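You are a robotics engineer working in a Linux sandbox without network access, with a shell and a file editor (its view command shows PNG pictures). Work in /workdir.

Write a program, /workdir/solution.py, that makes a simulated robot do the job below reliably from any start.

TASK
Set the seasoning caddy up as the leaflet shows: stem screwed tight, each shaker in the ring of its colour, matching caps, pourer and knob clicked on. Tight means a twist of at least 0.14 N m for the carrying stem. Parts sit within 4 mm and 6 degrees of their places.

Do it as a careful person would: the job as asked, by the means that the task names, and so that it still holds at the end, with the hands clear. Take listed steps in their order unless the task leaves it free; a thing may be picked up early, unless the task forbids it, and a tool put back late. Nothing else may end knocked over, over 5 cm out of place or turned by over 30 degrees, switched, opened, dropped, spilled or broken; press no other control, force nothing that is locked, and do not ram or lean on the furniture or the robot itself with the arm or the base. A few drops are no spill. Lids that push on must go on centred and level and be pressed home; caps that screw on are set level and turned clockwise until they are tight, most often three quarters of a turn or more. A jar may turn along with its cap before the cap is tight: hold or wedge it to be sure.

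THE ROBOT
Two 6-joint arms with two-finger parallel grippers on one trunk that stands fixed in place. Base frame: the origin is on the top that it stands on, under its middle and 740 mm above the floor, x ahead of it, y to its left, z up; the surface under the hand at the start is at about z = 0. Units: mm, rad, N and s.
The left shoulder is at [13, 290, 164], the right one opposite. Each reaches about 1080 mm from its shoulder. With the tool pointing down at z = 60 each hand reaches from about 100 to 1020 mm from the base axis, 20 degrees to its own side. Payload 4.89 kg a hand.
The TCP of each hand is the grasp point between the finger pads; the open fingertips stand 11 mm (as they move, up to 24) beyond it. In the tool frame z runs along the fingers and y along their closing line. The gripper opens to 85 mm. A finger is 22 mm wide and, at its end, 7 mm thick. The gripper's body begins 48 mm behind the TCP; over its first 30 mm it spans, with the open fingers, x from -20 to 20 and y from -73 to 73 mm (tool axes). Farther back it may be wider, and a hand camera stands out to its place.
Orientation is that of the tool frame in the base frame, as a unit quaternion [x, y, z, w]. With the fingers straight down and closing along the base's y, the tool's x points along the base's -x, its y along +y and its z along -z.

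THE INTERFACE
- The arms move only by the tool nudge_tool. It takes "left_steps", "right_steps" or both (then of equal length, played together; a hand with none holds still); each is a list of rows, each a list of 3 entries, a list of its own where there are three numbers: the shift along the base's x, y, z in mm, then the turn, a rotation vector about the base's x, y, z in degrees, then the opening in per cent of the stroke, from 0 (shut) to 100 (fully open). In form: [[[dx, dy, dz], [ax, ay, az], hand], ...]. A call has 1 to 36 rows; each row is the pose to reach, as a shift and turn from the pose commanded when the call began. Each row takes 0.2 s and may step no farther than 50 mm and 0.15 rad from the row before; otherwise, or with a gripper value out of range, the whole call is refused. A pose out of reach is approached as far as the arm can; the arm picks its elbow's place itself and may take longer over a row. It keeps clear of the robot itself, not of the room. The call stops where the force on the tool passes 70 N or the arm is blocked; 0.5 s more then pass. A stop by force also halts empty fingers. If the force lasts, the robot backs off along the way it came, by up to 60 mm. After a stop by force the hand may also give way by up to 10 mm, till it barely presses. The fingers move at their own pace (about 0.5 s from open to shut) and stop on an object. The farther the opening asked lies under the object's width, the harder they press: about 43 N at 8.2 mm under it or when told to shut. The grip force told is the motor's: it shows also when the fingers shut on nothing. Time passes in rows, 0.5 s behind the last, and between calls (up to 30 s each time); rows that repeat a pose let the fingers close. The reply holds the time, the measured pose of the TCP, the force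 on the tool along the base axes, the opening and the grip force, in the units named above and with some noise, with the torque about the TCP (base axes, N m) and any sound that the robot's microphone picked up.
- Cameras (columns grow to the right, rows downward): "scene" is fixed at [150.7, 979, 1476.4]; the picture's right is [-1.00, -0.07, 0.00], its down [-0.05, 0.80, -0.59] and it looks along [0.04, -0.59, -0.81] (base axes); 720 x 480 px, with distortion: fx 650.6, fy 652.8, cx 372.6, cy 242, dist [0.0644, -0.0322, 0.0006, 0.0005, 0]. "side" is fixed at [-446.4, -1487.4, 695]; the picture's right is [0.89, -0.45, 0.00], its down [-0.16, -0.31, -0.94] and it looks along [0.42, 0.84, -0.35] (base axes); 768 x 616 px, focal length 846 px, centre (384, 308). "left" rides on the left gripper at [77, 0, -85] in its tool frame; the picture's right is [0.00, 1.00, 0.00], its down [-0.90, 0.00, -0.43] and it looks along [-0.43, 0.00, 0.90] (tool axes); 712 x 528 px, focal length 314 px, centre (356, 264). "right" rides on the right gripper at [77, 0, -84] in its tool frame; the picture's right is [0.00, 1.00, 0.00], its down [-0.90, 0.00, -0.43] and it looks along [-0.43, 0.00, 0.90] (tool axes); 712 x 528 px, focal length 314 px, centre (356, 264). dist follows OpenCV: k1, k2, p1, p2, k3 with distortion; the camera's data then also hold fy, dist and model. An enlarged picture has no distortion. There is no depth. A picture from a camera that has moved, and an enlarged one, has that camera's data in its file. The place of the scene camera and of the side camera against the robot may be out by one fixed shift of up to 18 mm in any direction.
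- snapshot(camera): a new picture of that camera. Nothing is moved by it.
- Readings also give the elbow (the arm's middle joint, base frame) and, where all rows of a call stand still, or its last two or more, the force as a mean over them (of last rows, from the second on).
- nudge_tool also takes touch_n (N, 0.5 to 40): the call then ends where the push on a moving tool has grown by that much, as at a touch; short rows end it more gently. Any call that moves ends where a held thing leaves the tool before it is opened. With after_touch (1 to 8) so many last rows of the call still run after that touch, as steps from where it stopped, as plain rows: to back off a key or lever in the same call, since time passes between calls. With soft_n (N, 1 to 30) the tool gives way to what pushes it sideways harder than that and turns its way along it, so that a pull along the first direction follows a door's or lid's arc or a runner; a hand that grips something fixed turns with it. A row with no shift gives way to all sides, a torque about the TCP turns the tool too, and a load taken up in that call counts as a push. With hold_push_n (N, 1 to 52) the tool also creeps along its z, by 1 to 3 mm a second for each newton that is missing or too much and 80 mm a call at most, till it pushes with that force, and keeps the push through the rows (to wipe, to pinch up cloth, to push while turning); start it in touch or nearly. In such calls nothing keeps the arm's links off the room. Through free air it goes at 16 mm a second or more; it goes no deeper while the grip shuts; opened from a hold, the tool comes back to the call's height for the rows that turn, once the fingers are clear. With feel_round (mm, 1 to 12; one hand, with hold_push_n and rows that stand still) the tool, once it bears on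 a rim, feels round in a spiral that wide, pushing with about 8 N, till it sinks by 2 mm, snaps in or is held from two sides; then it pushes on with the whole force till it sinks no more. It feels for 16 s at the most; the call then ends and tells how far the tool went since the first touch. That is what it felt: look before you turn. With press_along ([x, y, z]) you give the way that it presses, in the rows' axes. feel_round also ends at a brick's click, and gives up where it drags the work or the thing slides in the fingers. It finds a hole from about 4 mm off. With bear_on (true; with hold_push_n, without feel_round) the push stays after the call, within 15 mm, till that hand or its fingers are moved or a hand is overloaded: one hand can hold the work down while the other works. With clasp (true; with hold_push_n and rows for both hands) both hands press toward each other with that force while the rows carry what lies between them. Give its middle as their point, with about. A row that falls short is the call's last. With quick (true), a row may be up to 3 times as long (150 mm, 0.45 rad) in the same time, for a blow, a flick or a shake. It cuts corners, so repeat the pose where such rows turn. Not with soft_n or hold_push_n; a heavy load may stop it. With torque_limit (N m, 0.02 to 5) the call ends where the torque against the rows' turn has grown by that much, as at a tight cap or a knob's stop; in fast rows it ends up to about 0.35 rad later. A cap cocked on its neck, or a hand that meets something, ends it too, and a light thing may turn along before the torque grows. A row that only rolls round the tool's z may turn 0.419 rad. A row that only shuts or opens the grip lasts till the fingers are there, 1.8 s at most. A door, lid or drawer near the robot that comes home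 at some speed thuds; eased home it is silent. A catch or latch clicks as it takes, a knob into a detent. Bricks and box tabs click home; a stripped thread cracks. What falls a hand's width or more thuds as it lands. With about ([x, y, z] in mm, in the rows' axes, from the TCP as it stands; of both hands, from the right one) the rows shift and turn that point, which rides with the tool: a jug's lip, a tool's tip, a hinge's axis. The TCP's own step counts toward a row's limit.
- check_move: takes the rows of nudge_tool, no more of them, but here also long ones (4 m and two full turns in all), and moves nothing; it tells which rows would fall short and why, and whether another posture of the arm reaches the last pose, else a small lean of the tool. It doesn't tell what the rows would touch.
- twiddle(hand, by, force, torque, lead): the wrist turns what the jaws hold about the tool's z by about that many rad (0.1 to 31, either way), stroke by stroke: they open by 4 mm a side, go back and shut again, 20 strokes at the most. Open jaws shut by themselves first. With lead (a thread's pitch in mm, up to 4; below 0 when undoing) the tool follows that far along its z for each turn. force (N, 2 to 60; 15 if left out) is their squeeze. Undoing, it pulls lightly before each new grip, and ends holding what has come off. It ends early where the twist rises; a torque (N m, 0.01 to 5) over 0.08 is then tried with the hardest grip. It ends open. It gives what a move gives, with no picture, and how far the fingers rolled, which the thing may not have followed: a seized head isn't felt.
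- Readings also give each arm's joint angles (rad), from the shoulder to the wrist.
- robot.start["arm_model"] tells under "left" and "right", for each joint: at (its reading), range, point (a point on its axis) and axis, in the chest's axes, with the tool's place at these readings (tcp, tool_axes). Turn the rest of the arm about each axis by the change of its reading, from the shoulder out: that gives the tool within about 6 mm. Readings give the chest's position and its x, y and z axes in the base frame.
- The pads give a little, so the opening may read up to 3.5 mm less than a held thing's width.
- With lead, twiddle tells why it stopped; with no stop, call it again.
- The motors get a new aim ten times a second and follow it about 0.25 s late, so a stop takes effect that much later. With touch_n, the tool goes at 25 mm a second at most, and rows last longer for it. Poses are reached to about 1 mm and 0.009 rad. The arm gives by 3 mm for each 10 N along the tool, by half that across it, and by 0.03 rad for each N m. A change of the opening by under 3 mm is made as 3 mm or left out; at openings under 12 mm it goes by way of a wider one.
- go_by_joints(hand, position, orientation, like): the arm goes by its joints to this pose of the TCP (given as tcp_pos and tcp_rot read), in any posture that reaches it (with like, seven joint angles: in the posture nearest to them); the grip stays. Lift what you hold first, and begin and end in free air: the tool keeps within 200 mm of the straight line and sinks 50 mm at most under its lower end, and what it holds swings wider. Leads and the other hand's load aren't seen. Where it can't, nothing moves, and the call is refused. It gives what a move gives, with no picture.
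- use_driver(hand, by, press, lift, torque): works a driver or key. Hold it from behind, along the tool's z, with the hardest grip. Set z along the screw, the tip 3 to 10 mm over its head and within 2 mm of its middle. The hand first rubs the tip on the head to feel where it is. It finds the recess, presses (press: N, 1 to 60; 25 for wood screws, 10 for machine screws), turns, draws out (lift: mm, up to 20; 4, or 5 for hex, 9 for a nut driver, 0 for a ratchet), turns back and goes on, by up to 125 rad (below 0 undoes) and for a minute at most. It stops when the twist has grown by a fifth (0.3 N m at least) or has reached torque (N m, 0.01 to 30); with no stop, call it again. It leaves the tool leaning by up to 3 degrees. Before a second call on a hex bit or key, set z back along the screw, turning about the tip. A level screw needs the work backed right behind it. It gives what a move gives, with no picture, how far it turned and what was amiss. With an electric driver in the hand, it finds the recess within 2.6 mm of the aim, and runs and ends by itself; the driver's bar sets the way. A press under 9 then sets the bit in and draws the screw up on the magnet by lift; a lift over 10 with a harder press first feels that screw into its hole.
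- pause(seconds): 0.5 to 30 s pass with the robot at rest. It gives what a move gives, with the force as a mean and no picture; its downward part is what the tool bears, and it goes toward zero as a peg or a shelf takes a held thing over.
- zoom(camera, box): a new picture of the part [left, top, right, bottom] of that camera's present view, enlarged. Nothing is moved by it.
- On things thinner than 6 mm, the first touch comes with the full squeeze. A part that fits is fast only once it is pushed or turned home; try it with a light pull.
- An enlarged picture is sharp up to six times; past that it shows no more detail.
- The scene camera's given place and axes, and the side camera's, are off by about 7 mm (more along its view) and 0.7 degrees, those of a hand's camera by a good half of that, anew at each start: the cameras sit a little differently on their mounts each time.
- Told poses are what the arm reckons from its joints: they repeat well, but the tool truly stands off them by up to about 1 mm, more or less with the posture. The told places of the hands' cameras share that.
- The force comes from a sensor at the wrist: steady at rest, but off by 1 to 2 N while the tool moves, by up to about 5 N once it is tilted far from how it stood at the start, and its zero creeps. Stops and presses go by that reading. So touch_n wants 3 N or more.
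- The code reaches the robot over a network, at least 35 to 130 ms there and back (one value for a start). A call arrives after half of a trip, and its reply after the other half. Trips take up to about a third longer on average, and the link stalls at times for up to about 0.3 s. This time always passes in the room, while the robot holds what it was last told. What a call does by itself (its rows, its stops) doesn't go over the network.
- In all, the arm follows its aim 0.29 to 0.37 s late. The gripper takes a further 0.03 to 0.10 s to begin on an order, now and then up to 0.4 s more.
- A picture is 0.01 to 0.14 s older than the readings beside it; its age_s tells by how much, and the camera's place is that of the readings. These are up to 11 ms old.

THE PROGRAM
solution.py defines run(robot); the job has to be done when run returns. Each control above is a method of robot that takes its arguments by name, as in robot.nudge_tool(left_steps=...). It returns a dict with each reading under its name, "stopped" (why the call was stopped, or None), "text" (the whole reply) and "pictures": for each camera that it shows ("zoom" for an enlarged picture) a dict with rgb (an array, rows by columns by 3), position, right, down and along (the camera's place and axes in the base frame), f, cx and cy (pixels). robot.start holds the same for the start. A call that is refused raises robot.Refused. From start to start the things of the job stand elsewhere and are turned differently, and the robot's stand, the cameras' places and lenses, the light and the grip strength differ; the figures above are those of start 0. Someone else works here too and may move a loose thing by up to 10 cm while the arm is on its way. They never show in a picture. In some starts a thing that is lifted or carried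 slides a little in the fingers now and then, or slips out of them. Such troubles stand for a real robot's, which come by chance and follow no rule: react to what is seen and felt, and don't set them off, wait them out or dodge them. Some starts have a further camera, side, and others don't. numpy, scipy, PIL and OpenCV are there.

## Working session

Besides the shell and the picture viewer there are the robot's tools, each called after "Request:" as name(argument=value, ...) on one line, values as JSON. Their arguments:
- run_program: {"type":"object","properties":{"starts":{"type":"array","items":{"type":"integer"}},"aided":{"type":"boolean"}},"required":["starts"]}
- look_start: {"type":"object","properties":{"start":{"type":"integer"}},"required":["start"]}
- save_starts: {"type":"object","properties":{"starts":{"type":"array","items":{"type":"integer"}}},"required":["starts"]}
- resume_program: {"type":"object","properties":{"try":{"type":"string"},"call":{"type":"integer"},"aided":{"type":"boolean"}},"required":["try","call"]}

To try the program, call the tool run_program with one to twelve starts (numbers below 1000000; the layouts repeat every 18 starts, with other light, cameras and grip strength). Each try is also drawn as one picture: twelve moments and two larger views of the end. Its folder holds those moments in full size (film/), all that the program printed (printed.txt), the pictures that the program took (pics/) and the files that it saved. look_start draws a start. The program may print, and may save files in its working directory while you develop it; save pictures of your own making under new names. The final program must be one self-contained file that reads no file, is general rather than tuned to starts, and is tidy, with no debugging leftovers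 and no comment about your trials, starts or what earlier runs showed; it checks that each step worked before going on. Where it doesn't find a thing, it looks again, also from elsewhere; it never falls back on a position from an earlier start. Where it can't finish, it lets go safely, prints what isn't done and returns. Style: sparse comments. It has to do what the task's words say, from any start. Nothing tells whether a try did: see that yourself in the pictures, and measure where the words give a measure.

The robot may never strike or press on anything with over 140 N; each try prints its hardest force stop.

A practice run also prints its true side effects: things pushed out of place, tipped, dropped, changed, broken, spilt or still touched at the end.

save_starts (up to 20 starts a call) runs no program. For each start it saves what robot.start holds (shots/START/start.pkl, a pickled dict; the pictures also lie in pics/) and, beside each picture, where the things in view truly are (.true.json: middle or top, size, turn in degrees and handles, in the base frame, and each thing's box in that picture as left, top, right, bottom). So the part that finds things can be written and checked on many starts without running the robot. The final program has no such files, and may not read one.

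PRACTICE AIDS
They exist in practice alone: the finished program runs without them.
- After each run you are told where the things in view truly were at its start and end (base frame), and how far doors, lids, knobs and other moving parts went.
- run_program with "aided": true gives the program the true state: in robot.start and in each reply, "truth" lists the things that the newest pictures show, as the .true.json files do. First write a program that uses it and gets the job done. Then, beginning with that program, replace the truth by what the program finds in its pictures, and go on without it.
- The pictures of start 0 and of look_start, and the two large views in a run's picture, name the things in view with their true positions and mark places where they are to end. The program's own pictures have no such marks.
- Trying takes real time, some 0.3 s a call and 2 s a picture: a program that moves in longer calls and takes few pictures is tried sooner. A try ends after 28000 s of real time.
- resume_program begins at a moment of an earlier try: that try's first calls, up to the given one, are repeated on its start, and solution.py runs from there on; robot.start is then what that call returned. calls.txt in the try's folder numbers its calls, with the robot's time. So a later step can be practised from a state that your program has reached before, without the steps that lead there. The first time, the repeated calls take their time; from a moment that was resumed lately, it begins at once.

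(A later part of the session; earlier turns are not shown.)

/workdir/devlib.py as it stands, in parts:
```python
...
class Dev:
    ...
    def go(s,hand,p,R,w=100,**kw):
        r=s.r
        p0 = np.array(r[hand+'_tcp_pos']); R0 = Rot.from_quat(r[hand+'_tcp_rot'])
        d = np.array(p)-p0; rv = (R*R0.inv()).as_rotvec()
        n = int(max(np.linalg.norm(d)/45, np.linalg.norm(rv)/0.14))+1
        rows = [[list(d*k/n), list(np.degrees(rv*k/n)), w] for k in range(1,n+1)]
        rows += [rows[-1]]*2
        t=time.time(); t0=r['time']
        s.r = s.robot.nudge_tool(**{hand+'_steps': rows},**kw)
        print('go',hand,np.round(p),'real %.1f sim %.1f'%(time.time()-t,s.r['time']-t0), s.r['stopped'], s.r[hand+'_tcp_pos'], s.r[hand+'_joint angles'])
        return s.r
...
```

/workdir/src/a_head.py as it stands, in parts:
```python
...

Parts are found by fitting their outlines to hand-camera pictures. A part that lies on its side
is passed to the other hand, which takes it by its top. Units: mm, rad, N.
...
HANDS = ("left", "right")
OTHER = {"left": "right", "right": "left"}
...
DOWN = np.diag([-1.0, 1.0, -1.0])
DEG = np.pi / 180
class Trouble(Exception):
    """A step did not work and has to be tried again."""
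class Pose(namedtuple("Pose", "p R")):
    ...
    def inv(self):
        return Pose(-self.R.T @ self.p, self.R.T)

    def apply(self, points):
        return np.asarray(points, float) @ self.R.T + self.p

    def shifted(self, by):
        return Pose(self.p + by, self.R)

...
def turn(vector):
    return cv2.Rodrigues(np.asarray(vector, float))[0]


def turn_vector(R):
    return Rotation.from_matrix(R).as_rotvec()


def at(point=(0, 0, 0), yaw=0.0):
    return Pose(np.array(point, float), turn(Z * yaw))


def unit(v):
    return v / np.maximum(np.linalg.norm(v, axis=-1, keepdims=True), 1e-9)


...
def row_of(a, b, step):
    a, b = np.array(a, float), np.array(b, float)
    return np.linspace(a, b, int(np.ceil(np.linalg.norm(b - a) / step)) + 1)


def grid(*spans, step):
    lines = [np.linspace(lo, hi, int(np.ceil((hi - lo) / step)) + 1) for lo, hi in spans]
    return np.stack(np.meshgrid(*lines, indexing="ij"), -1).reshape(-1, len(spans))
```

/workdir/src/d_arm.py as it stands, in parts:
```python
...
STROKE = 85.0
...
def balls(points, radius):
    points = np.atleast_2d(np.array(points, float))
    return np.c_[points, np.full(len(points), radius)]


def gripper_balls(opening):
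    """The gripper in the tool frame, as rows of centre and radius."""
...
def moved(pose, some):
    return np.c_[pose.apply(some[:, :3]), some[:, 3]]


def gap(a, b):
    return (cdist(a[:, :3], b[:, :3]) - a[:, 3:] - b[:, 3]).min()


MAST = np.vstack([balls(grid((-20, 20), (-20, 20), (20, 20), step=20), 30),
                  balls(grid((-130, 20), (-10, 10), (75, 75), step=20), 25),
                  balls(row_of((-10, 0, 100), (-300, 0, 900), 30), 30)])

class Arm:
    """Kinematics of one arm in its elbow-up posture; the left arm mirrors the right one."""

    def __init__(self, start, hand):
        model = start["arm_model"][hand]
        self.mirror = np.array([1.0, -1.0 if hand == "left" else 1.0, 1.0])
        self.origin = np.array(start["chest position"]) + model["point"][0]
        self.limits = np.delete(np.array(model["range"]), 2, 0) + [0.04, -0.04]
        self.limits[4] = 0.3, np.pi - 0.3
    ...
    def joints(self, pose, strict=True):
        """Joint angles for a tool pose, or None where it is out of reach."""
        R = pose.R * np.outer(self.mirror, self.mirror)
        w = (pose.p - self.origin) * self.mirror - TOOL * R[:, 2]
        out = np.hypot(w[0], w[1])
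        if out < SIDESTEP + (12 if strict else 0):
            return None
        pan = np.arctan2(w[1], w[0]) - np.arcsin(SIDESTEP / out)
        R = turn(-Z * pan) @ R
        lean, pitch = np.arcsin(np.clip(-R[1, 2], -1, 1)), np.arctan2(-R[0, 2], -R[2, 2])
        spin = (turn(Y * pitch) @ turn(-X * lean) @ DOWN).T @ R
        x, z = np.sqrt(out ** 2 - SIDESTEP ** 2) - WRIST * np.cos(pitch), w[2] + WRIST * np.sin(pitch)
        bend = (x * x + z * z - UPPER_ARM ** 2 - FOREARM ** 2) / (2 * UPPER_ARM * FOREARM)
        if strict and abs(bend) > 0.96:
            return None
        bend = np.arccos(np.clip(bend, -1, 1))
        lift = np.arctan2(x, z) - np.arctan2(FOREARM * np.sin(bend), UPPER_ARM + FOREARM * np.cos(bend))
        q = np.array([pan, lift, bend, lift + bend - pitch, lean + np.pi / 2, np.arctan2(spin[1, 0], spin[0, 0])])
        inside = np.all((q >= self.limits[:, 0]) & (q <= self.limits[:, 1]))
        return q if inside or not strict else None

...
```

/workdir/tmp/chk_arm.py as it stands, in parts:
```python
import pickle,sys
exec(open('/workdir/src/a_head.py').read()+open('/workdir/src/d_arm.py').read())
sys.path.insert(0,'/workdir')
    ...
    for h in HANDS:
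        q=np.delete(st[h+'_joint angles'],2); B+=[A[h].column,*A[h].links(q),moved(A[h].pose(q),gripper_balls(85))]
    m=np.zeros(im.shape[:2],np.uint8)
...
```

```bash
cd /workdir; python3 - <<'E'
s=open('src/d_arm.py').read()
a=s.index('MAST = '); b=s.index('class Arm')
s=s[:a]+'''MAST = np.vstack([balls(grid((-20, 15), (-18, 18), (20, 60), step=20), 32),
                  balls(grid((-100, 45), (-10, 10), (108, 108), step=20), 26),
                  balls(row_of((-10, 0, 110), (-170, 0, 790), 30), 35), balls((-140, 0, 910), 110)])


'''+s[b:]
open('src/d_arm.py','w').write(s)
E
cat > src/e_rig.py <<'E'
# ---------------------------------------------------------------- moving and looking

WALL_X = 725.0
PARKS = [(pan, lift) for lift in (-0.25, -0.6) for pan in (-0.35, -0.9, 0.15, -1.5, -2.1, -2.6, 0.7)]


class Rig:
    """Both arms, with what they hold and what stands round them."""

    def __init__(self, robot):
        self.robot, self.reading = robot, robot.start
        self.arms = {hand: Arm(robot.start, hand) for hand in HANDS}
        self.lenses = {hand: Lens(robot.start["pictures"][hand], self.tool(hand)) for hand in HANDS}
        self.asked = dict.fromkeys(HANDS, STROKE)
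        self.load = {hand: np.zeros((0, 4)) for hand in HANDS}
        self.room = cKDTree([[1e4, 0, 0]])
        self.rng = np.random.default_rng(0)

    def tool(self, hand):
        return Pose(np.array(self.reading[hand + "_tcp_pos"], float),
                    Rotation.from_quat(self.reading[hand + "_tcp_rot"]).as_matrix())

    def joints(self, hand):
        return np.delete(self.reading[hand + "_joint angles"], 2)

    def width(self, hand):
        return self.reading[hand + "_width"]

    def hand_balls(self, hand):
        return np.vstack([gripper_balls(self.width(hand)), self.load[hand]])

    def body(self, hand, q=None, held=None):
        arm = self.arms[hand]
        q = self.joints(hand) if q is None else q
        held = self.hand_balls(hand) if held is None else held
        return np.vstack([arm.column, *arm.links(q), moved(arm.pose(q), held)])

    def room_gap(self, some):
        free = self.room.query(some[:, :3], distance_upper_bound=some[:, 3].max() + 40)[0]
        return (np.minimum(free, np.minimum(some[:, 2], WALL_X - some[:, 0])) - some[:, 3]).min()

    def clearance(self, hand, q, held, other):
        """The least room round an arm at joints q; `held` rides on its tool, `other` is the other arm."""
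        arm = self.arms[hand]
        upper, fore, wrist = arm.links(q)
        end = moved(arm.pose(q), held)
        links = np.vstack([upper, fore, wrist])
        robot = min(gap(np.vstack([end, links]), np.vstack([other, MAST])), gap(end, fore),
                    gap(np.vstack([end, wrist]), np.vstack([arm.column, upper])), gap(fore, arm.column))
        return min(self.room_gap(end), self.room_gap(links) - 5, robot - 6)

    def route(self, hand, start, goal, held, other, tries=0):
        """Joint angles along a clear way from start to goal, or None."""
        arm = self.arms[hand]
        ends = [self.clearance(hand, q, held, other) for q in (start, goal)]
        points = [arm.pose(q).p for q in (start, goal)]

        def leg(a, b):
            return np.linspace(a, b, int(np.abs((b - a) * [9, 9, 7, 4, 4, 2]).max() * 3) + 2)

        def clear(a, b):
            for q in self.rng.permutation(leg(a, b)):
                here = arm.pose(q).p
                need = min([18.0] + [c - 1 + 0.1 * np.linalg.norm(here - p) for c, p in zip(ends, points)])
                if self.clearance(hand, q, held, other) < need:
                    return False
            return True

        def exits(q):
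            pose = arm.pose(q)
            away = unit((pose.p - arm.origin) * [1, 1, 0])
            shifts = [60 * Z, 130 * Z, 80 * Z + 90 * away, 80 * Z - 90 * X, 240 * Z, 240 * Z + 120 * away]
            found = (arm.joints(pose.shifted(shift)) for shift in shifts)
            return [q] + [v for v in found if v is not None and abs(v[5] - q[5]) < 1 and clear(q, v)]

        if clear(start, goal):
            return leg(start, goal)
        pairs = sorted(itertools.product(enumerate(exits(start)), enumerate(exits(goal))),
                       key=lambda pair: pair[0][0] + pair[1][0])
        ways = [[a, b] for (_, a), (_, b) in pairs]
        for a, b in ways[:] * (tries // len(ways)):
            via = (a + b) / 2 + self.rng.normal([0, -0.2, -0.2, 0, 0, 0], [0.4, 0.3, 0.3, 0.5, 0.3, 0.6])
            ways.append([a, np.clip(via, *arm.limits.T), b])
        for way in ways:
            if all(clear(a, b) for a, b in zip(way, way[1:])):
                stops = [start, *way, goal]
                return np.vstack([leg(a, b) for a, b in zip(stops, stops[1:])])
        return None

    def parks(self, hand):
        """Postures in which an idle arm can wait, the present one first."""
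        now = self.joints(hand)
        spots = [np.array([pan, lift, 1.5 - lift, 1.5, np.pi / 2, now[5]]) for pan, lift in PARKS]
        return [now] + sorted(spots, key=lambda q: np.abs(q - now)[:2].sum())

    def call(self, control, **arguments):
        self.reading = getattr(self.robot, control)(**arguments)
        return self.reading

    def send(self, hand, poses, **options):
        origin = self.tool(hand)
        grip = float(np.clip(100 * self.asked[hand] / STROKE, 0, 100))
        rows = [[(pose.p - origin.p).tolist(), np.degrees(turn_vector(pose.R @ origin.R.T)).tolist(), grip]
                for pose in poses]
        reply = self.call("nudge_tool", **{hand + "_steps": rows}, **options)
        if len(self.load[hand]) and self.width(hand) < self.asked[hand] + 3:
            raise Trouble("it slipped out of the fingers")
        return reply

    def follow(self, hand, path, pace=45.0, **options):
        """Moves through a list of close poses, at about `pace` mm a row."""
        steps = [max(np.linalg.norm(b.p - a.p) / pace, np.linalg.norm(turn_vector(b.R @ a.R.T)) / 0.135)
                 for a, b in zip(path, path[1:])]
        marks = np.r_[0, np.cumsum(steps)]
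        rows = []
        for mark in np.linspace(0, marks[-1], int(marks[-1]) + 2)[1:]:
            i = min(np.searchsorted(marks, mark, "right") - 1, len(steps) - 1)
            rows.append(between(path[i], path[i + 1], (mark - marks[i]) / max(steps[i], 1e-9)))
        while rows:
            origin = self.tool(hand)
            far = [np.linalg.norm(turn_vector(pose.R @ origin.R.T)) > 2.9 for pose in rows[:34]]
            count = far.index(True) if any(far) else len(far)
            reply = self.send(hand, rows[:count] + [rows[count - 1]], **options)
            rows = rows[count:]
            if reply["stopped"] or np.linalg.norm(self.tool(hand).p - (rows[0] if rows else path[-1]).p) > 60:
                break
        return reply

    def line(self, hand, goal, **options):
        return self.follow(hand, [self.tool(hand), goal], **options)

    def arrive(self, hand, goal, reply):
        if reply["stopped"] or np.linalg.norm(self.tool(hand).p - goal.p) > 8:
            raise Trouble(f"the {hand} arm did not arrive: {reply['stopped']}")

    def drive(self, hand, way):
        path = [self.tool(hand)] + [self.arms[hand].pose(q) for q in way[1:]]
        self.arrive(hand, path[-1], self.follow(hand, path))

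    def travel(self, hand, goal, then=(), alone=False):
        """Goes round obstacles to a pose. The other arm first makes room, also for the poses in `then`."""
        idle, held = OTHER[hand], self.hand_balls(hand)
        stops = [self.arms[hand].joints(pose) for pose in (goal, *then)]
        if stops[0] is None:
            raise Trouble("out of reach")
        stops = [q for q in stops if q is not None]
        column = self.arms[idle].column
        needs = [min(self.clearance(hand, q, held, column), 20) for q in stops]
        options = []
        for rank, park in enumerate(self.parks(idle)[:1 if alone else None]):
            other = self.body(idle, park)
            loss = max(need - self.clearance(hand, q, held, other) for q, need in zip(stops, needs))
            options.append((max(loss, 0) + 0.1 * rank, rank, park, other))
        options = [o for o in sorted(options, key=lambda o: o[0]) if o[0] < 20 or alone]
        for tries, (_, rank, park, other) in itertools.product((0, 150), options[:5]):
            aside = self.route(idle, self.joints(idle), park, self.hand_balls(idle), self.body(hand),
                               tries) if rank else []
            way = None if aside is None else self.route(hand, self.joints(hand), stops[0], held, other, tries)
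            if way is not None:
                if rank:
                    self.drive(idle, aside)
                self.drive(hand, way)
                return
        raise Trouble("no clear way")

    def settle(self, hand, goal):
        for _ in range(3):
            here = self.tool(hand)
            if np.linalg.norm(here.p - goal.p) < 0.35 and np.linalg.norm(turn_vector(here.R @ goal.R.T)) < 0.004:
                return
            self.arrive(hand, goal, self.line(hand, goal))

    def grip(self, hand, opening):
        self.asked[hand] = max(opening, 0)
        self.send(hand, [self.tool(hand)] * 2)

    def zoom(self, hand, box):
        picture = self.robot.zoom(camera=hand, box=[int(round(v)) for v in box])["pictures"]["zoom"]
        blind = np.vstack([self.body(h, held=gripper_balls(self.width(h))) for h in HANDS] + [MAST])
        return View(picture, self.lenses[hand], blind)

    def look(self, hand, point, size):
        """An enlarged picture of a region `size` mm across."""
        return self.zoom(hand, self.lenses[hand].box(self.tool(hand), point, size))


E
cat >> src/a_head.py <<'E'
def between(a, b, share):
    return Pose(a.p + share * (b.p - a.p), turn(share * turn_vector(b.R @ a.R.T)) @ a.R)


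E
cat > src/b_view.py <<'E'
# ---------------------------------------------------------------- pictures

def camera_pose(picture):
    axes = np.array([picture["right"], picture["down"], picture["along"]], float).T
    return Pose(np.array(picture["position"], float), Rotation.from_matrix(axes).as_matrix())


class Lens:
    """A hand camera: its mount, the error of that mount and its colour cast."""

    def __init__(self, picture, tool):
        self.mount = tool.inv() @ camera_pose(picture)
        self.f, self.centre = picture["f"], np.array([picture["cx"], picture["cy"]])
        self.size = np.array(picture["rgb"].shape[1::-1], float)
        self.error = at()
        self.gain = np.ones(3, np.float32)

    def box(self, tool, point, size):
        local = (tool @ self.mount @ self.error).inv().apply(point)
        depth = max(local[2], 1)
        half = np.clip(size * self.f / depth / self.size[1], 1 / 6, 0.95) * self.size / 2
        middle = np.clip(self.centre + self.f * local[:2] / depth, half, self.size - half)
        return np.r_[middle - half, middle + half]


class View:
    def __init__(self, picture, lens, blind):
        self.picture, self.lens, self.blind = picture, lens, blind


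E
cat > solution.py <<'E'
import pickle
exec(''.join(open('/workdir/src/'+f).read() for f in ('a_head.py','b_view.py','d_arm.py','e_rig.py')))
def run(robot):
    rig=Rig(robot); out=[]
    def keep(v,tag,hand): out.append(dict(picture=v.picture,blind=v.blind,tag=tag,hand=hand,tool=tuple(rig.tool(hand))))
    for hand in HANDS: rig.line(hand,Pose(rig.tool(hand).p*[1,1,0]+400*Z,DOWN))
    for hand,sg in (('left',-1),('right',1)):
        for x,y,yaw in ((380,-260,0),(330,-170,90),(260,-150,175),(400,-400,-90)):
            rig.travel(hand,at((x,y*sg,400),sg*yaw*DEG)@Pose(0*Z,DOWN))
            for box in ((0,30,356,294),(356,30,712,294)): keep(rig.zoom(hand,box),'survey',hand)
    pickle.dump(dict(views=out,start={k:v for k,v in robot.start.items()}),open('shots.pkl','wb'))
E
```

```text
(no output)
```

Request:
run_program(starts=[18,19,20,21,22,23,24,25,26])

```text
start 18: the program ran to its end; ended at 41 s after 28 calls; force stops 0; side effects: none; picture: runs/006_start18/film.png
truly, at the start (base frame, mm): caddy block middle [339.0, -89.0, 22.0], turned -33.0 degrees; paprika shaker middle [315.0, 160.0, 45.0], turned -96.0 degrees; pepper shaker middle [410.0, 146.0, 45.0], turned -123.0 degrees; garlic shaker middle [325.0, 266.0, 45.0], turned 120.0 degrees; salt shaker middle [104.0, 137.0, 37.0], turned -82.0 degrees; oil cruet middle [250.0, 357.0, 63.0], turned 169.0 degrees; measuring scoop middle [186.0, 286.0, 21.0], turned 177.0 degrees; red cap middle [263.0, -396.0, 16.0], turned -54.0 degrees; black cap middle [482.0, -316.0, 14.0], turned -138.0 degrees; yellow cap middle [174.0, -367.0, 8.0], turned 173.0 degrees; blue cap middle [347.0, -408.0, 16.0], turned 76.0 degrees; oil pourer middle [305.0, -495.0, 19.0], turned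 93.0 degrees; carrying stem middle [423.0, -320.0, 70.0], turned -90.0 degrees; wooden knob middle [332.0, -308.0, 25.0], turned -25.0 degrees; caddy leaflet middle [628.0, -83.0, 133.0], turned -89.0 degrees; cap board middle [353.0, -400.0, 13.0], turned -90.0 degrees
truly, at the end (base frame, mm): caddy block middle [339.0, -89.0, 22.0], turned -33.0 degrees; paprika shaker middle [315.0, 160.0, 45.0], turned -96.0 degrees; pepper shaker middle [410.0, 146.0, 45.0], turned -123.0 degrees; garlic shaker middle [325.0, 266.0, 45.0], turned 120.0 degrees; salt shaker middle [104.0, 137.0, 37.0], turned -82.0 degrees; oil cruet middle [250.0, 357.0, 63.0], turned 169.0 degrees; measuring scoop middle [186.0, 286.0, 21.0], turned 177.0 degrees; red cap middle [263.0, -396.0, 16.0], turned -54.0 degrees; black cap middle [482.0, -316.0, 14.0], turned -138.0 degrees; yellow cap middle [174.0, -367.0, 8.0], turned 173.0 degrees; blue cap middle [347.0, -408.0, 16.0], turned 76.0 degrees; oil pourer middle [305.0, -495.0, 19.0], turned 93.0 degrees; carrying stem middle [423.0, -320.0, 70.0], turned -90.0 degrees; wooden knob middle [332.0, -308.0, 25.0], turned -25.0 degrees; cap board middle [353.0, -400.0, 13.0], turned -90.0 degrees; shaker board middle [323.0, 240.0, 4.0], turned -96.0 degrees

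start 19: the program ran to its end; ended at 40 s after 28 calls; force stops 0; side effects: none; picture: runs/006_start19/film.png
truly, at the start (base frame, mm): caddy block middle [282.0, -94.0, 22.0], turned -98.0 degrees; paprika shaker middle [317.0, 138.0, 45.0], turned -89.0 degrees; pepper shaker middle [333.0, 395.0, 37.0], turned -73.0 degrees; garlic shaker middle [293.0, 224.0, 45.0], turned -6.0 degrees; salt shaker middle [134.0, 142.0, 22.0], turned 92.0 degrees; oil cruet middle [423.0, 172.0, 63.0], turned 32.0 degrees; measuring scoop middle [227.0, 366.0, 20.0], turned -52.0 degrees; red cap middle [274.0, -441.0, 16.0], turned 8.0 degrees; black cap middle [110.0, -259.0, 8.0], turned -163.0 degrees; yellow cap middle [551.0, -353.0, 8.0], turned 148.0 degrees; blue cap middle [340.0, -382.0, 16.0], turned 93.0 degrees; oil pourer middle [249.0, -312.0, 19.0], turned -55.0 degrees; carrying stem middle [423.0, -320.0, 70.0], turned -90.0 degrees; wooden knob middle [429.0, -180.0, 17.0], turned -19.0 degrees; caddy leaflet middle [647.0, -45.0, 133.0], turned -88.0 degrees; cap board middle [353.0, -400.0, 13.0], turned -90.0 degrees
truly, at the end (base frame, mm): caddy block middle [282.0, -94.0, 22.0], turned -98.0 degrees; paprika shaker middle [317.0, 138.0, 45.0], turned -89.0 degrees; pepper shaker middle [333.0, 395.0, 37.0], turned -73.0 degrees; garlic shaker middle [293.0, 224.0, 45.0], turned -6.0 degrees; salt shaker middle [134.0, 142.0, 22.0], turned 92.0 degrees; oil cruet middle [423.0, 172.0, 63.0], turned 32.0 degrees; measuring scoop middle [227.0, 366.0, 20.0], turned -52.0 degrees; red cap middle [274.0, -441.0, 16.0], turned 8.0 degrees; black cap middle [110.0, -259.0, 8.0], turned -163.0 degrees; yellow cap middle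 [551.0, -353.0, 8.0], turned 148.0 degrees; blue cap middle [340.0, -382.0, 16.0], turned 93.0 degrees; oil pourer middle [249.0, -312.0, 19.0], turned -55.0 degrees; carrying stem middle [423.0, -320.0, 70.0], turned -90.0 degrees; wooden knob middle [429.0, -180.0, 17.0], turned -19.0 degrees; cap board middle [353.0, -400.0, 13.0], turned -90.0 degrees; shaker board middle [315.0, 218.0, 4.0], turned -89.0 degrees

start 20: the program ran to its end; ended at 42 s after 28 calls; force stops 0; side effects: none; picture: runs/006_start20/film.png
truly, at the start (base frame, mm): caddy block middle [278.0, 6.0, 22.0], turned -148.0 degrees; paprika shaker middle [321.0, 237.0, 45.0], turned -97.0 degrees; pepper shaker middle [431.0, 329.0, 45.0], turned 108.0 degrees; garlic shaker middle [326.0, 317.0, 45.0], turned -97.0 degrees; salt shaker middle [242.0, 252.0, 45.0], turned -97.0 degrees; oil cruet middle [522.0, 233.0, 24.0], turned 87.0 degrees; measuring scoop middle [361.0, 429.0, 24.0], turned -16.0 degrees; red cap middle [204.0, -289.0, 8.0], turned 145.0 degrees; black cap middle [450.0, -290.0, 16.0], turned 121.0 degrees; yellow cap middle [315.0, -361.0, 16.0], turned -15.0 degrees; blue cap middle [352.0, -267.0, 16.0], turned -18.0 degrees; oil pourer middle [198.0, -225.0, 11.0], turned -102.0 degrees; carrying stem middle [423.0, -220.0, 70.0], turned -90.0 degrees; wooden knob middle [528.0, -316.0, 17.0], turned 37.0 degrees; caddy leaflet middle [611.0, -16.0, 133.0], turned -95.0 degrees; teal t-shirt middle [613.0, 508.0, 11.0], its own corners (two of the hem, then the upper outer ends) [[567.0, 665.0, 9.0], [659.0, 665.0, 10.0], [713.0, 563.0, 10.0], [512.0, 563.0, 10.0]], the middle of its top edge [613.0, 691.0, 2.0], 28% lying open
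truly, at the end (base frame, mm): caddy block middle [278.0, 6.0, 22.0], turned -148.0 degrees; paprika shaker middle [321.0, 237.0, 45.0], turned -97.0 degrees; pepper shaker middle [431.0, 329.0, 45.0], turned 108.0 degrees; garlic shaker middle [326.0, 317.0, 45.0], turned -97.0 degrees; salt shaker middle [242.0, 252.0, 45.0], turned -97.0 degrees; oil cruet middle [522.0, 233.0, 24.0], turned 87.0 degrees; measuring scoop middle [361.0, 429.0, 24.0], turned -16.0 degrees; red cap middle [204.0, -289.0, 8.0], turned 145.0 degrees; black cap middle [450.0, -290.0, 16.0], turned 121.0 degrees; yellow cap middle [315.0, -361.0, 16.0], turned -15.0 degrees; blue cap middle [352.0, -267.0, 16.0], turned -18.0 degrees; oil pourer middle [198.0, -225.0, 11.0], turned -102.0 degrees; carrying stem middle [423.0, -220.0, 70.0], turned -90.0 degrees; wooden knob middle [528.0, -316.0, 17.0], turned 37.0 degrees; towel middle [404.0, -531.0, 21.0], its own corners [[264.0, -512.0, 1.0], [397.0, -594.0, 3.0], [503.0, -447.0, 1.0], [388.0, -587.0, 21.0]], 20% lying open; cap board middle [353.0, -300.0, 13.0], turned -90.0 degrees

start 21: the program ran to its end; ended at 39 s after 28 calls; force stops 0; side effects: none; picture: runs/006_start21/film.png
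truly, at the start (base frame, mm): caddy block middle [326.0, 73.0, 22.0], turned -91.0 degrees; paprika shaker middle [329.0, 314.0, 45.0], turned -93.0 degrees; pepper shaker middle [470.0, 262.0, 37.0], turned -2.0 degrees; garlic shaker middle [328.0, 394.0, 45.0], turned -93.0 degrees; salt shaker middle [132.0, 308.0, 22.0], turned 90.0 degrees; oil cruet middle [355.0, 509.0, 63.0], turned 180.0 degrees; measuring scoop middle [204.0, 426.0, 20.0], turned -32.0 degrees; red cap middle [245.0, -255.0, 14.0], turned -69.0 degrees; black cap middle [266.0, -185.0, 16.0], turned -4.0 degrees; yellow cap middle [201.0, -379.0, 8.0], turned -32.0 degrees; blue cap middle [364.0, -271.0, 16.0], turned 22.0 degrees; oil pourer middle [518.0, -239.0, 11.0], turned -14.0 degrees; carrying stem middle [443.0, -164.0, 70.0], turned -89.0 degrees; wooden knob middle [165.0, -106.0, 17.0], turned 89.0 degrees; caddy leaflet middle [633.0, 30.0, 133.0], turned -89.0 degrees; teal t-shirt middle [613.0, 558.0, 11.0], its own corners (two of the hem, then the upper outer ends) [[567.0, 715.0, 9.0], [659.0, 715.0, 10.0], [713.0, 613.0, 10.0], [512.0, 613.0, 10.0]], the middle of its top edge [613.0, 741.0, 2.0], 28% lying open
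truly, at the end (base frame, mm): caddy block middle [326.0, 73.0, 22.0], turned -91.0 degrees; paprika shaker middle [329.0, 314.0, 45.0], turned -93.0 degrees; pepper shaker middle [470.0, 262.0, 37.0], turned -2.0 degrees; garlic shaker middle [328.0, 394.0, 45.0], turned -93.0 degrees; salt shaker middle [132.0, 308.0, 22.0], turned 90.0 degrees; oil cruet middle [355.0, 509.0, 63.0], turned 180.0 degrees; measuring scoop middle [204.0, 426.0, 20.0], turned -32.0 degrees; red cap middle [245.0, -255.0, 14.0], turned -69.0 degrees; black cap middle [266.0, -185.0, 16.0], turned -4.0 degrees; yellow cap middle [201.0, -379.0, 8.0], turned -32.0 degrees; blue cap middle [364.0, -271.0, 16.0], turned 22.0 degrees; oil pourer middle [518.0, -239.0, 11.0], turned -14.0 degrees; carrying stem middle [443.0, -164.0, 70.0], turned -89.0 degrees; wooden knob middle [165.0, -106.0, 17.0], turned 89.0 degrees; towel middle [404.0, -481.0, 21.0], its own corners [[264.0, -462.0, 1.0], [397.0, -544.0, 3.0], [503.0, -397.0, 1.0], [388.0, -537.0, 22.0]], 21% lying open; shaker board middle [333.0, 394.0, 4.0], turned -93.0 degrees

start 22: the program ran to its end; ended at 38 s after 28 calls; force stops 0; side effects: none; picture: runs/006_start22/film.png
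truly, at the start (base frame, mm): caddy block middle [266.0, 11.0, 22.0], turned -77.0 degrees; paprika shaker middle [348.0, 238.0, 45.0], turned -71.0 degrees; pepper shaker middle [250.0, 512.0, 22.0], turned 1.0 degrees; garlic shaker middle [318.0, 325.0, 45.0], turned -90.0 degrees; salt shaker middle [217.0, 265.0, 45.0], turned 47.0 degrees; oil cruet middle [439.0, 248.0, 63.0], turned 154.0 degrees; measuring scoop middle [391.0, 509.0, 16.0], turned 14.0 degrees; red cap middle [224.0, -316.0, 14.0], turned -116.0 degrees; black cap middle [65.0, -199.0, 8.0], turned 40.0 degrees; yellow cap middle [473.0, -105.0, 8.0], turned -165.0 degrees; blue cap middle [367.0, -302.0, 16.0], turned 1.0 degrees; oil pourer middle [288.0, -392.0, 18.0], turned 56.0 degrees; carrying stem middle [423.0, -220.0, 70.0], turned -90.0 degrees; wooden knob middle [352.0, -202.0, 25.0], turned -117.0 degrees; caddy leaflet middle [638.0, 25.0, 133.0], turned -88.0 degrees; shaker board middle [323.0, 325.0, 4.0], turned -90.0 degrees
truly, at the end (base frame, mm): caddy block middle [266.0, 11.0, 22.0], turned -77.0 degrees; paprika shaker middle [348.0, 238.0, 45.0], turned -71.0 degrees; pepper shaker middle [250.0, 512.0, 22.0], turned 1.0 degrees; garlic shaker middle [318.0, 325.0, 45.0], turned -90.0 degrees; salt shaker middle [217.0, 265.0, 45.0], turned 47.0 degrees; oil cruet middle [439.0, 248.0, 63.0], turned 154.0 degrees; measuring scoop middle [391.0, 509.0, 16.0], turned 14.0 degrees; red cap middle [224.0, -316.0, 14.0], turned -116.0 degrees; black cap middle [65.0, -199.0, 8.0], turned 40.0 degrees; yellow cap middle [473.0, -105.0, 8.0], turned -165.0 degrees; blue cap middle [367.0, -302.0, 16.0], turned 1.0 degrees; oil pourer middle [288.0, -392.0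, 18.0], turned 56.0 degrees; carrying stem middle [423.0, -220.0, 70.0], turned -90.0 degrees; wooden knob middle [352.0, -202.0, 25.0], turned -117.0 degrees; towel middle [404.0, -531.0, 21.0], its own corners [[264.0, -512.0, 1.0], [397.0, -594.0, 3.0], [503.0, -447.0, 1.0], [388.0, -587.0, 21.0]], 20% lying open; shaker board middle [323.0, 325.0, 4.0], turned -90.0 degrees

start 23: the program ran to its end; ended at 41 s after 28 calls; force stops 0; side effects: none; picture: runs/006_start23/film.png
truly, at the start (base frame, mm): caddy block middle [266.0, -24.0, 22.0], turned -89.0 degrees; paprika shaker middle [47.0, 188.0, 37.0], turned 171.0 degrees; pepper shaker middle [85.0, 305.0, 22.0], turned 92.0 degrees; garlic shaker middle [261.0, 283.0, 45.0], turned -86.0 degrees; salt shaker middle [191.0, 203.0, 45.0], turned -86.0 degrees; oil cruet middle [423.0, 39.0, 55.0], turned -28.0 degrees; measuring scoop middle [373.0, 357.0, 24.0], turned 90.0 degrees; red cap middle [219.0, -405.0, 16.0], turned -8.0 degrees; black cap middle [130.0, -255.0, 8.0], turned 76.0 degrees; yellow cap middle [234.0, -277.0, 16.0], turned -17.0 degrees; blue cap middle [320.0, -306.0, 16.0], turned -65.0 degrees; oil pourer middle [443.0, -170.0, 10.0], turned 50.0 degrees; carrying stem middle [380.0, -242.0, 70.0], turned -86.0 degrees; wooden knob middle [414.0, -298.0, 25.0], turned -95.0 degrees; caddy leaflet middle [591.0, -64.0, 133.0], turned -87.0 degrees; cap board middle [316.0, -327.0, 13.0], turned -86.0 degrees
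truly, at the end (base frame, mm): caddy block middle [266.0, -24.0, 22.0], turned -89.0 degrees; paprika shaker middle [47.0, 188.0, 37.0], turned 171.0 degrees; pepper shaker middle [85.0, 305.0, 22.0], turned 92.0 degrees; garlic shaker middle [261.0, 283.0, 45.0], turned -86.0 degrees; salt shaker middle [191.0, 203.0, 45.0], turned -86.0 degrees; oil cruet middle [423.0, 39.0, 55.0], turned -28.0 degrees; measuring scoop middle [373.0, 357.0, 24.0], turned 90.0 degrees; red cap middle [219.0, -405.0, 16.0], turned -8.0 degrees; black cap middle [130.0, -255.0, 8.0], turned 76.0 degrees; yellow cap middle [234.0, -277.0, 16.0], turned -17.0 degrees; blue cap middle [320.0, -306.0, 16.0], turned -65.0 degrees; oil pourer middle [443.0, -170.0, 10.0], turned 50.0 degrees; carrying stem middle [380.0, -242.0, 70.0], turned -86.0 degrees; wooden knob middle [414.0, -298.0, 25.0], turned -95.0 degrees; cap board middle [316.0, -327.0, 13.0], turned -86.0 degrees; towel middle [354.0, -581.0, 21.0], its own corners [[214.0, -562.0, 1.0], [347.0, -644.0, 3.0], [453.0, -497.0, 1.0], [338.0, -637.0, 22.0]], 21% lying open

start 24: the program ran to its end; ended at 37 s after 28 calls; force stops 0; side effects: none; picture: runs/006_start24/film.png
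truly, at the start (base frame, mm): caddy block middle [299.0, -27.0, 22.0], turned -13.0 degrees; paprika shaker middle [295.0, 250.0, 45.0], turned -85.0 degrees; pepper shaker middle [453.0, 143.0, 37.0], turned -101.0 degrees; garlic shaker middle [284.0, 330.0, 45.0], turned -85.0 degrees; salt shaker middle [180.0, 240.0, 45.0], turned 0.0 degrees; oil cruet middle [390.0, 351.0, 63.0], turned -73.0 degrees; measuring scoop middle [187.0, 360.0, 24.0], turned 102.0 degrees; red cap middle [299.0, -314.0, 16.0], turned -86.0 degrees; black cap middle [198.0, -265.0, 8.0], turned 100.0 degrees; yellow cap middle [291.0, -387.0, 16.0], turned -104.0 degrees; blue cap middle [367.0, -271.0, 16.0], turned 29.0 degrees; oil pourer middle [463.0, -334.0, 19.0], turned 35.0 degrees; carrying stem middle [446.0, -202.0, 70.0], turned -86.0 degrees; wooden knob middle [134.0, -180.0, 17.0], turned -136.0 degrees; caddy leaflet middle [641.0, -18.0, 133.0], turned -88.0 degrees; cap board middle [382.0, -287.0, 13.0], turned -86.0 degrees
truly, at the end (base frame, mm): caddy block middle [299.0, -27.0, 22.0], turned -13.0 degrees; paprika shaker middle [295.0, 250.0, 45.0], turned -85.0 degrees; pepper shaker middle [453.0, 143.0, 37.0], turned -101.0 degrees; garlic shaker middle [284.0, 330.0, 45.0], turned -85.0 degrees; salt shaker middle [180.0, 240.0, 45.0], turned 0.0 degrees; oil cruet middle [390.0, 351.0, 63.0], turned -73.0 degrees; measuring scoop middle [187.0, 360.0, 24.0], turned 102.0 degrees; red cap middle [299.0, -314.0, 16.0], turned -86.0 degrees; black cap middle [198.0, -265.0, 8.0], turned 100.0 degrees; yellow cap middle [291.0, -387.0, 16.0], turned -104.0 degrees; blue cap middle [367.0, -271.0, 16.0], turned 29.0 degrees; oil pourer middle [463.0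, -334.0, 19.0], turned 35.0 degrees; carrying stem middle [446.0, -202.0, 70.0], turned -86.0 degrees; wooden knob middle [134.0, -180.0, 17.0], turned -136.0 degrees; towel middle [404.0, -531.0, 21.0], its own corners [[264.0, -512.0, 1.0], [397.0, -594.0, 3.0], [503.0, -447.0, 1.0], [388.0, -587.0, 22.0]], 21% lying open; cap board middle [382.0, -287.0, 13.0], turned -86.0 degrees

start 25: the program ran to its end; ended at 39 s after 28 calls; force stops 0; side effects: none; picture: runs/006_start25/film.png
truly, at the start (base frame, mm): caddy block middle [241.0, -50.0, 22.0], turned -89.0 degrees; paprika shaker middle [227.0, 186.0, 45.0], turned 59.0 degrees; pepper shaker middle [456.0, 188.0, 22.0], turned -95.0 degrees; garlic shaker middle [224.0, 300.0, 45.0], turned 30.0 degrees; salt shaker middle [81.0, 185.0, 37.0], turned 22.0 degrees; oil cruet middle [353.0, 280.0, 63.0], turned -90.0 degrees; measuring scoop middle [319.0, 452.0, 16.0], turned -10.0 degrees; red cap middle [187.0, -336.0, 16.0], turned 8.0 degrees; black cap middle [121.0, -250.0, 8.0], turned 23.0 degrees; yellow cap middle [505.0, -436.0, 8.0], turned -33.0 degrees; blue cap middle [266.0, -344.0, 16.0], turned -3.0 degrees; oil pourer middle [423.0, -200.0, 11.0], turned 161.0 degrees; carrying stem middle [373.0, -270.0, 70.0], turned -90.0 degrees; wooden knob middle [436.0, -305.0, 17.0], turned -129.0 degrees; caddy leaflet middle [590.0, -83.0, 133.0], turned -94.0 degrees; cap board middle [303.0, -350.0, 13.0], turned -90.0 degrees
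truly, at the end (base frame, mm): caddy block middle [241.0, -50.0, 22.0], turned -89.0 degrees; paprika shaker middle [227.0, 186.0, 45.0], turned 59.0 degrees; pepper shaker middle [456.0, 188.0, 22.0], turned -95.0 degrees; garlic shaker middle [224.0, 300.0, 45.0], turned 30.0 degrees; oil cruet middle [353.0, 280.0, 63.0], turned -90.0 degrees; measuring scoop middle [319.0, 452.0, 16.0], turned -10.0 degrees; red cap middle [187.0, -336.0, 16.0], turned 8.0 degrees; black cap middle [121.0, -250.0, 8.0], turned 23.0 degrees; yellow cap middle [505.0, -436.0, 8.0], turned -33.0 degrees; blue cap middle [266.0, -344.0, 16.0], turned -3.0 degrees; oil pourer middle [423.0, -200.0, 11.0], turned 161.0 degrees; carrying stem middle [373.0, -270.0, 70.0], turned -90.0 degrees; wooden knob middle [436.0, -305.0, 17.0], turned -129.0 degrees; cap board middle [303.0, -350.0, 13.0], turned -90.0 degrees; towel middle [354.0, -581.0, 21.0], its own corners [[214.0, -562.0, 1.0], [347.0, -644.0, 3.0], [453.0, -497.0, 1.0], [338.0, -637.0, 21.0]], 20% lying open; teal t-shirt middle [563.0, 458.0, 11.0], its own corners (two of the hem, then the upper outer ends) [[517.0, 615.0, 9.0], [609.0, 615.0, 10.0], [663.0, 513.0, 10.0], [462.0, 513.0, 10.0]], the middle of its top edge [563.0, 641.0, 2.0], 28% lying open

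start 26: the program ran to its end; ended at 39 s after 28 calls; force stops 0; side effects: none; picture: runs/006_start26/film.png
truly, at the start (base frame, mm): caddy block middle [280.0, 13.0, 22.0], turned -42.0 degrees; paprika shaker middle [353.0, 247.0, 45.0], turned -7.0 degrees; pepper shaker middle [378.0, 521.0, 37.0], turned -152.0 degrees; garlic shaker middle [318.0, 325.0, 45.0], turned -90.0 degrees; salt shaker middle [141.0, 238.0, 22.0], turned -84.0 degrees; oil cruet middle [485.0, 280.0, 55.0], turned -69.0 degrees; measuring scoop middle [183.0, 355.0, 21.0], turned -142.0 degrees; red cap middle [204.0, -314.0, 8.0], turned 26.0 degrees; black cap middle [272.0, -256.0, 16.0], turned -90.0 degrees; yellow cap middle [136.0, -208.0, 8.0], turned 122.0 degrees; blue cap middle [358.0, -284.0, 16.0], turned 103.0 degrees; oil pourer middle [496.0, -250.0, 10.0], turned 0.0 degrees; carrying stem middle [423.0, -220.0, 70.0], turned -90.0 degrees; wooden knob middle [529.0, -407.0, 17.0], turned -90.0 degrees; caddy leaflet middle [632.0, 64.0, 133.0], turned -90.0 degrees; teal t-shirt middle [613.0, 508.0, 11.0], its own corners (two of the hem, then the upper outer ends) [[567.0, 665.0, 9.0], [659.0, 665.0, 10.0], [713.0, 563.0, 10.0], [512.0, 563.0, 10.0]], the middle of its top edge [613.0, 691.0, 2.0], 28% lying open
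truly, at the end (base frame, mm): caddy block middle [280.0, 13.0, 22.0], turned -42.0 degrees; paprika shaker middle [353.0, 247.0, 45.0], turned -7.0 degrees; pepper shaker middle [378.0, 521.0, 37.0], turned -152.0 degrees; garlic shaker middle [318.0, 325.0, 45.0], turned -90.0 degrees; salt shaker middle [141.0, 238.0, 22.0], turned -84.0 degrees; oil cruet middle [485.0, 280.0, 55.0], turned -69.0 degrees; measuring scoop middle [183.0, 355.0, 21.0], turned -142.0 degrees; red cap middle [204.0, -314.0, 8.0], turned 26.0 degrees; black cap middle [272.0, -256.0, 16.0], turned -90.0 degrees; yellow cap middle [136.0, -208.0, 8.0], turned 122.0 degrees; blue cap middle [358.0, -284.0, 16.0], turned 103.0 degrees; oil pourer middle [496.0, -250.0, 10.0], turned 0.0 degrees; carrying stem middle [423.0, -220.0, 70.0], turned -90.0 degrees; wooden knob middle [529.0, -407.0, 17.0], turned -90.0 degrees; towel middle [404.0, -531.0, 21.0], its own corners [[264.0, -512.0, 1.0], [397.0, -594.0, 3.0], [503.0, -447.0, 1.0], [388.0, -587.0, 21.0]], 20% lying open; shaker board middle [323.0, 325.0, 4.0], turned -90.0 degrees
```

```bash
cd /workdir
python3 - <<'E'
import pickle,numpy as np,cv2
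d=pickle.load(open('/workdir/runs/006_start23/shots.pkl','rb'))
V=[cv2.resize(v['picture']['rgb'],(400,297),interpolation=cv2.INTER_AREA) for v in d['views']]
cv2.imwrite('/workdir/tmp/a.png',np.vstack([np.hstack(V[i:i+4]) for i in range(0,16,4)])[...,::-1])
E
```

```text
(no output)
```

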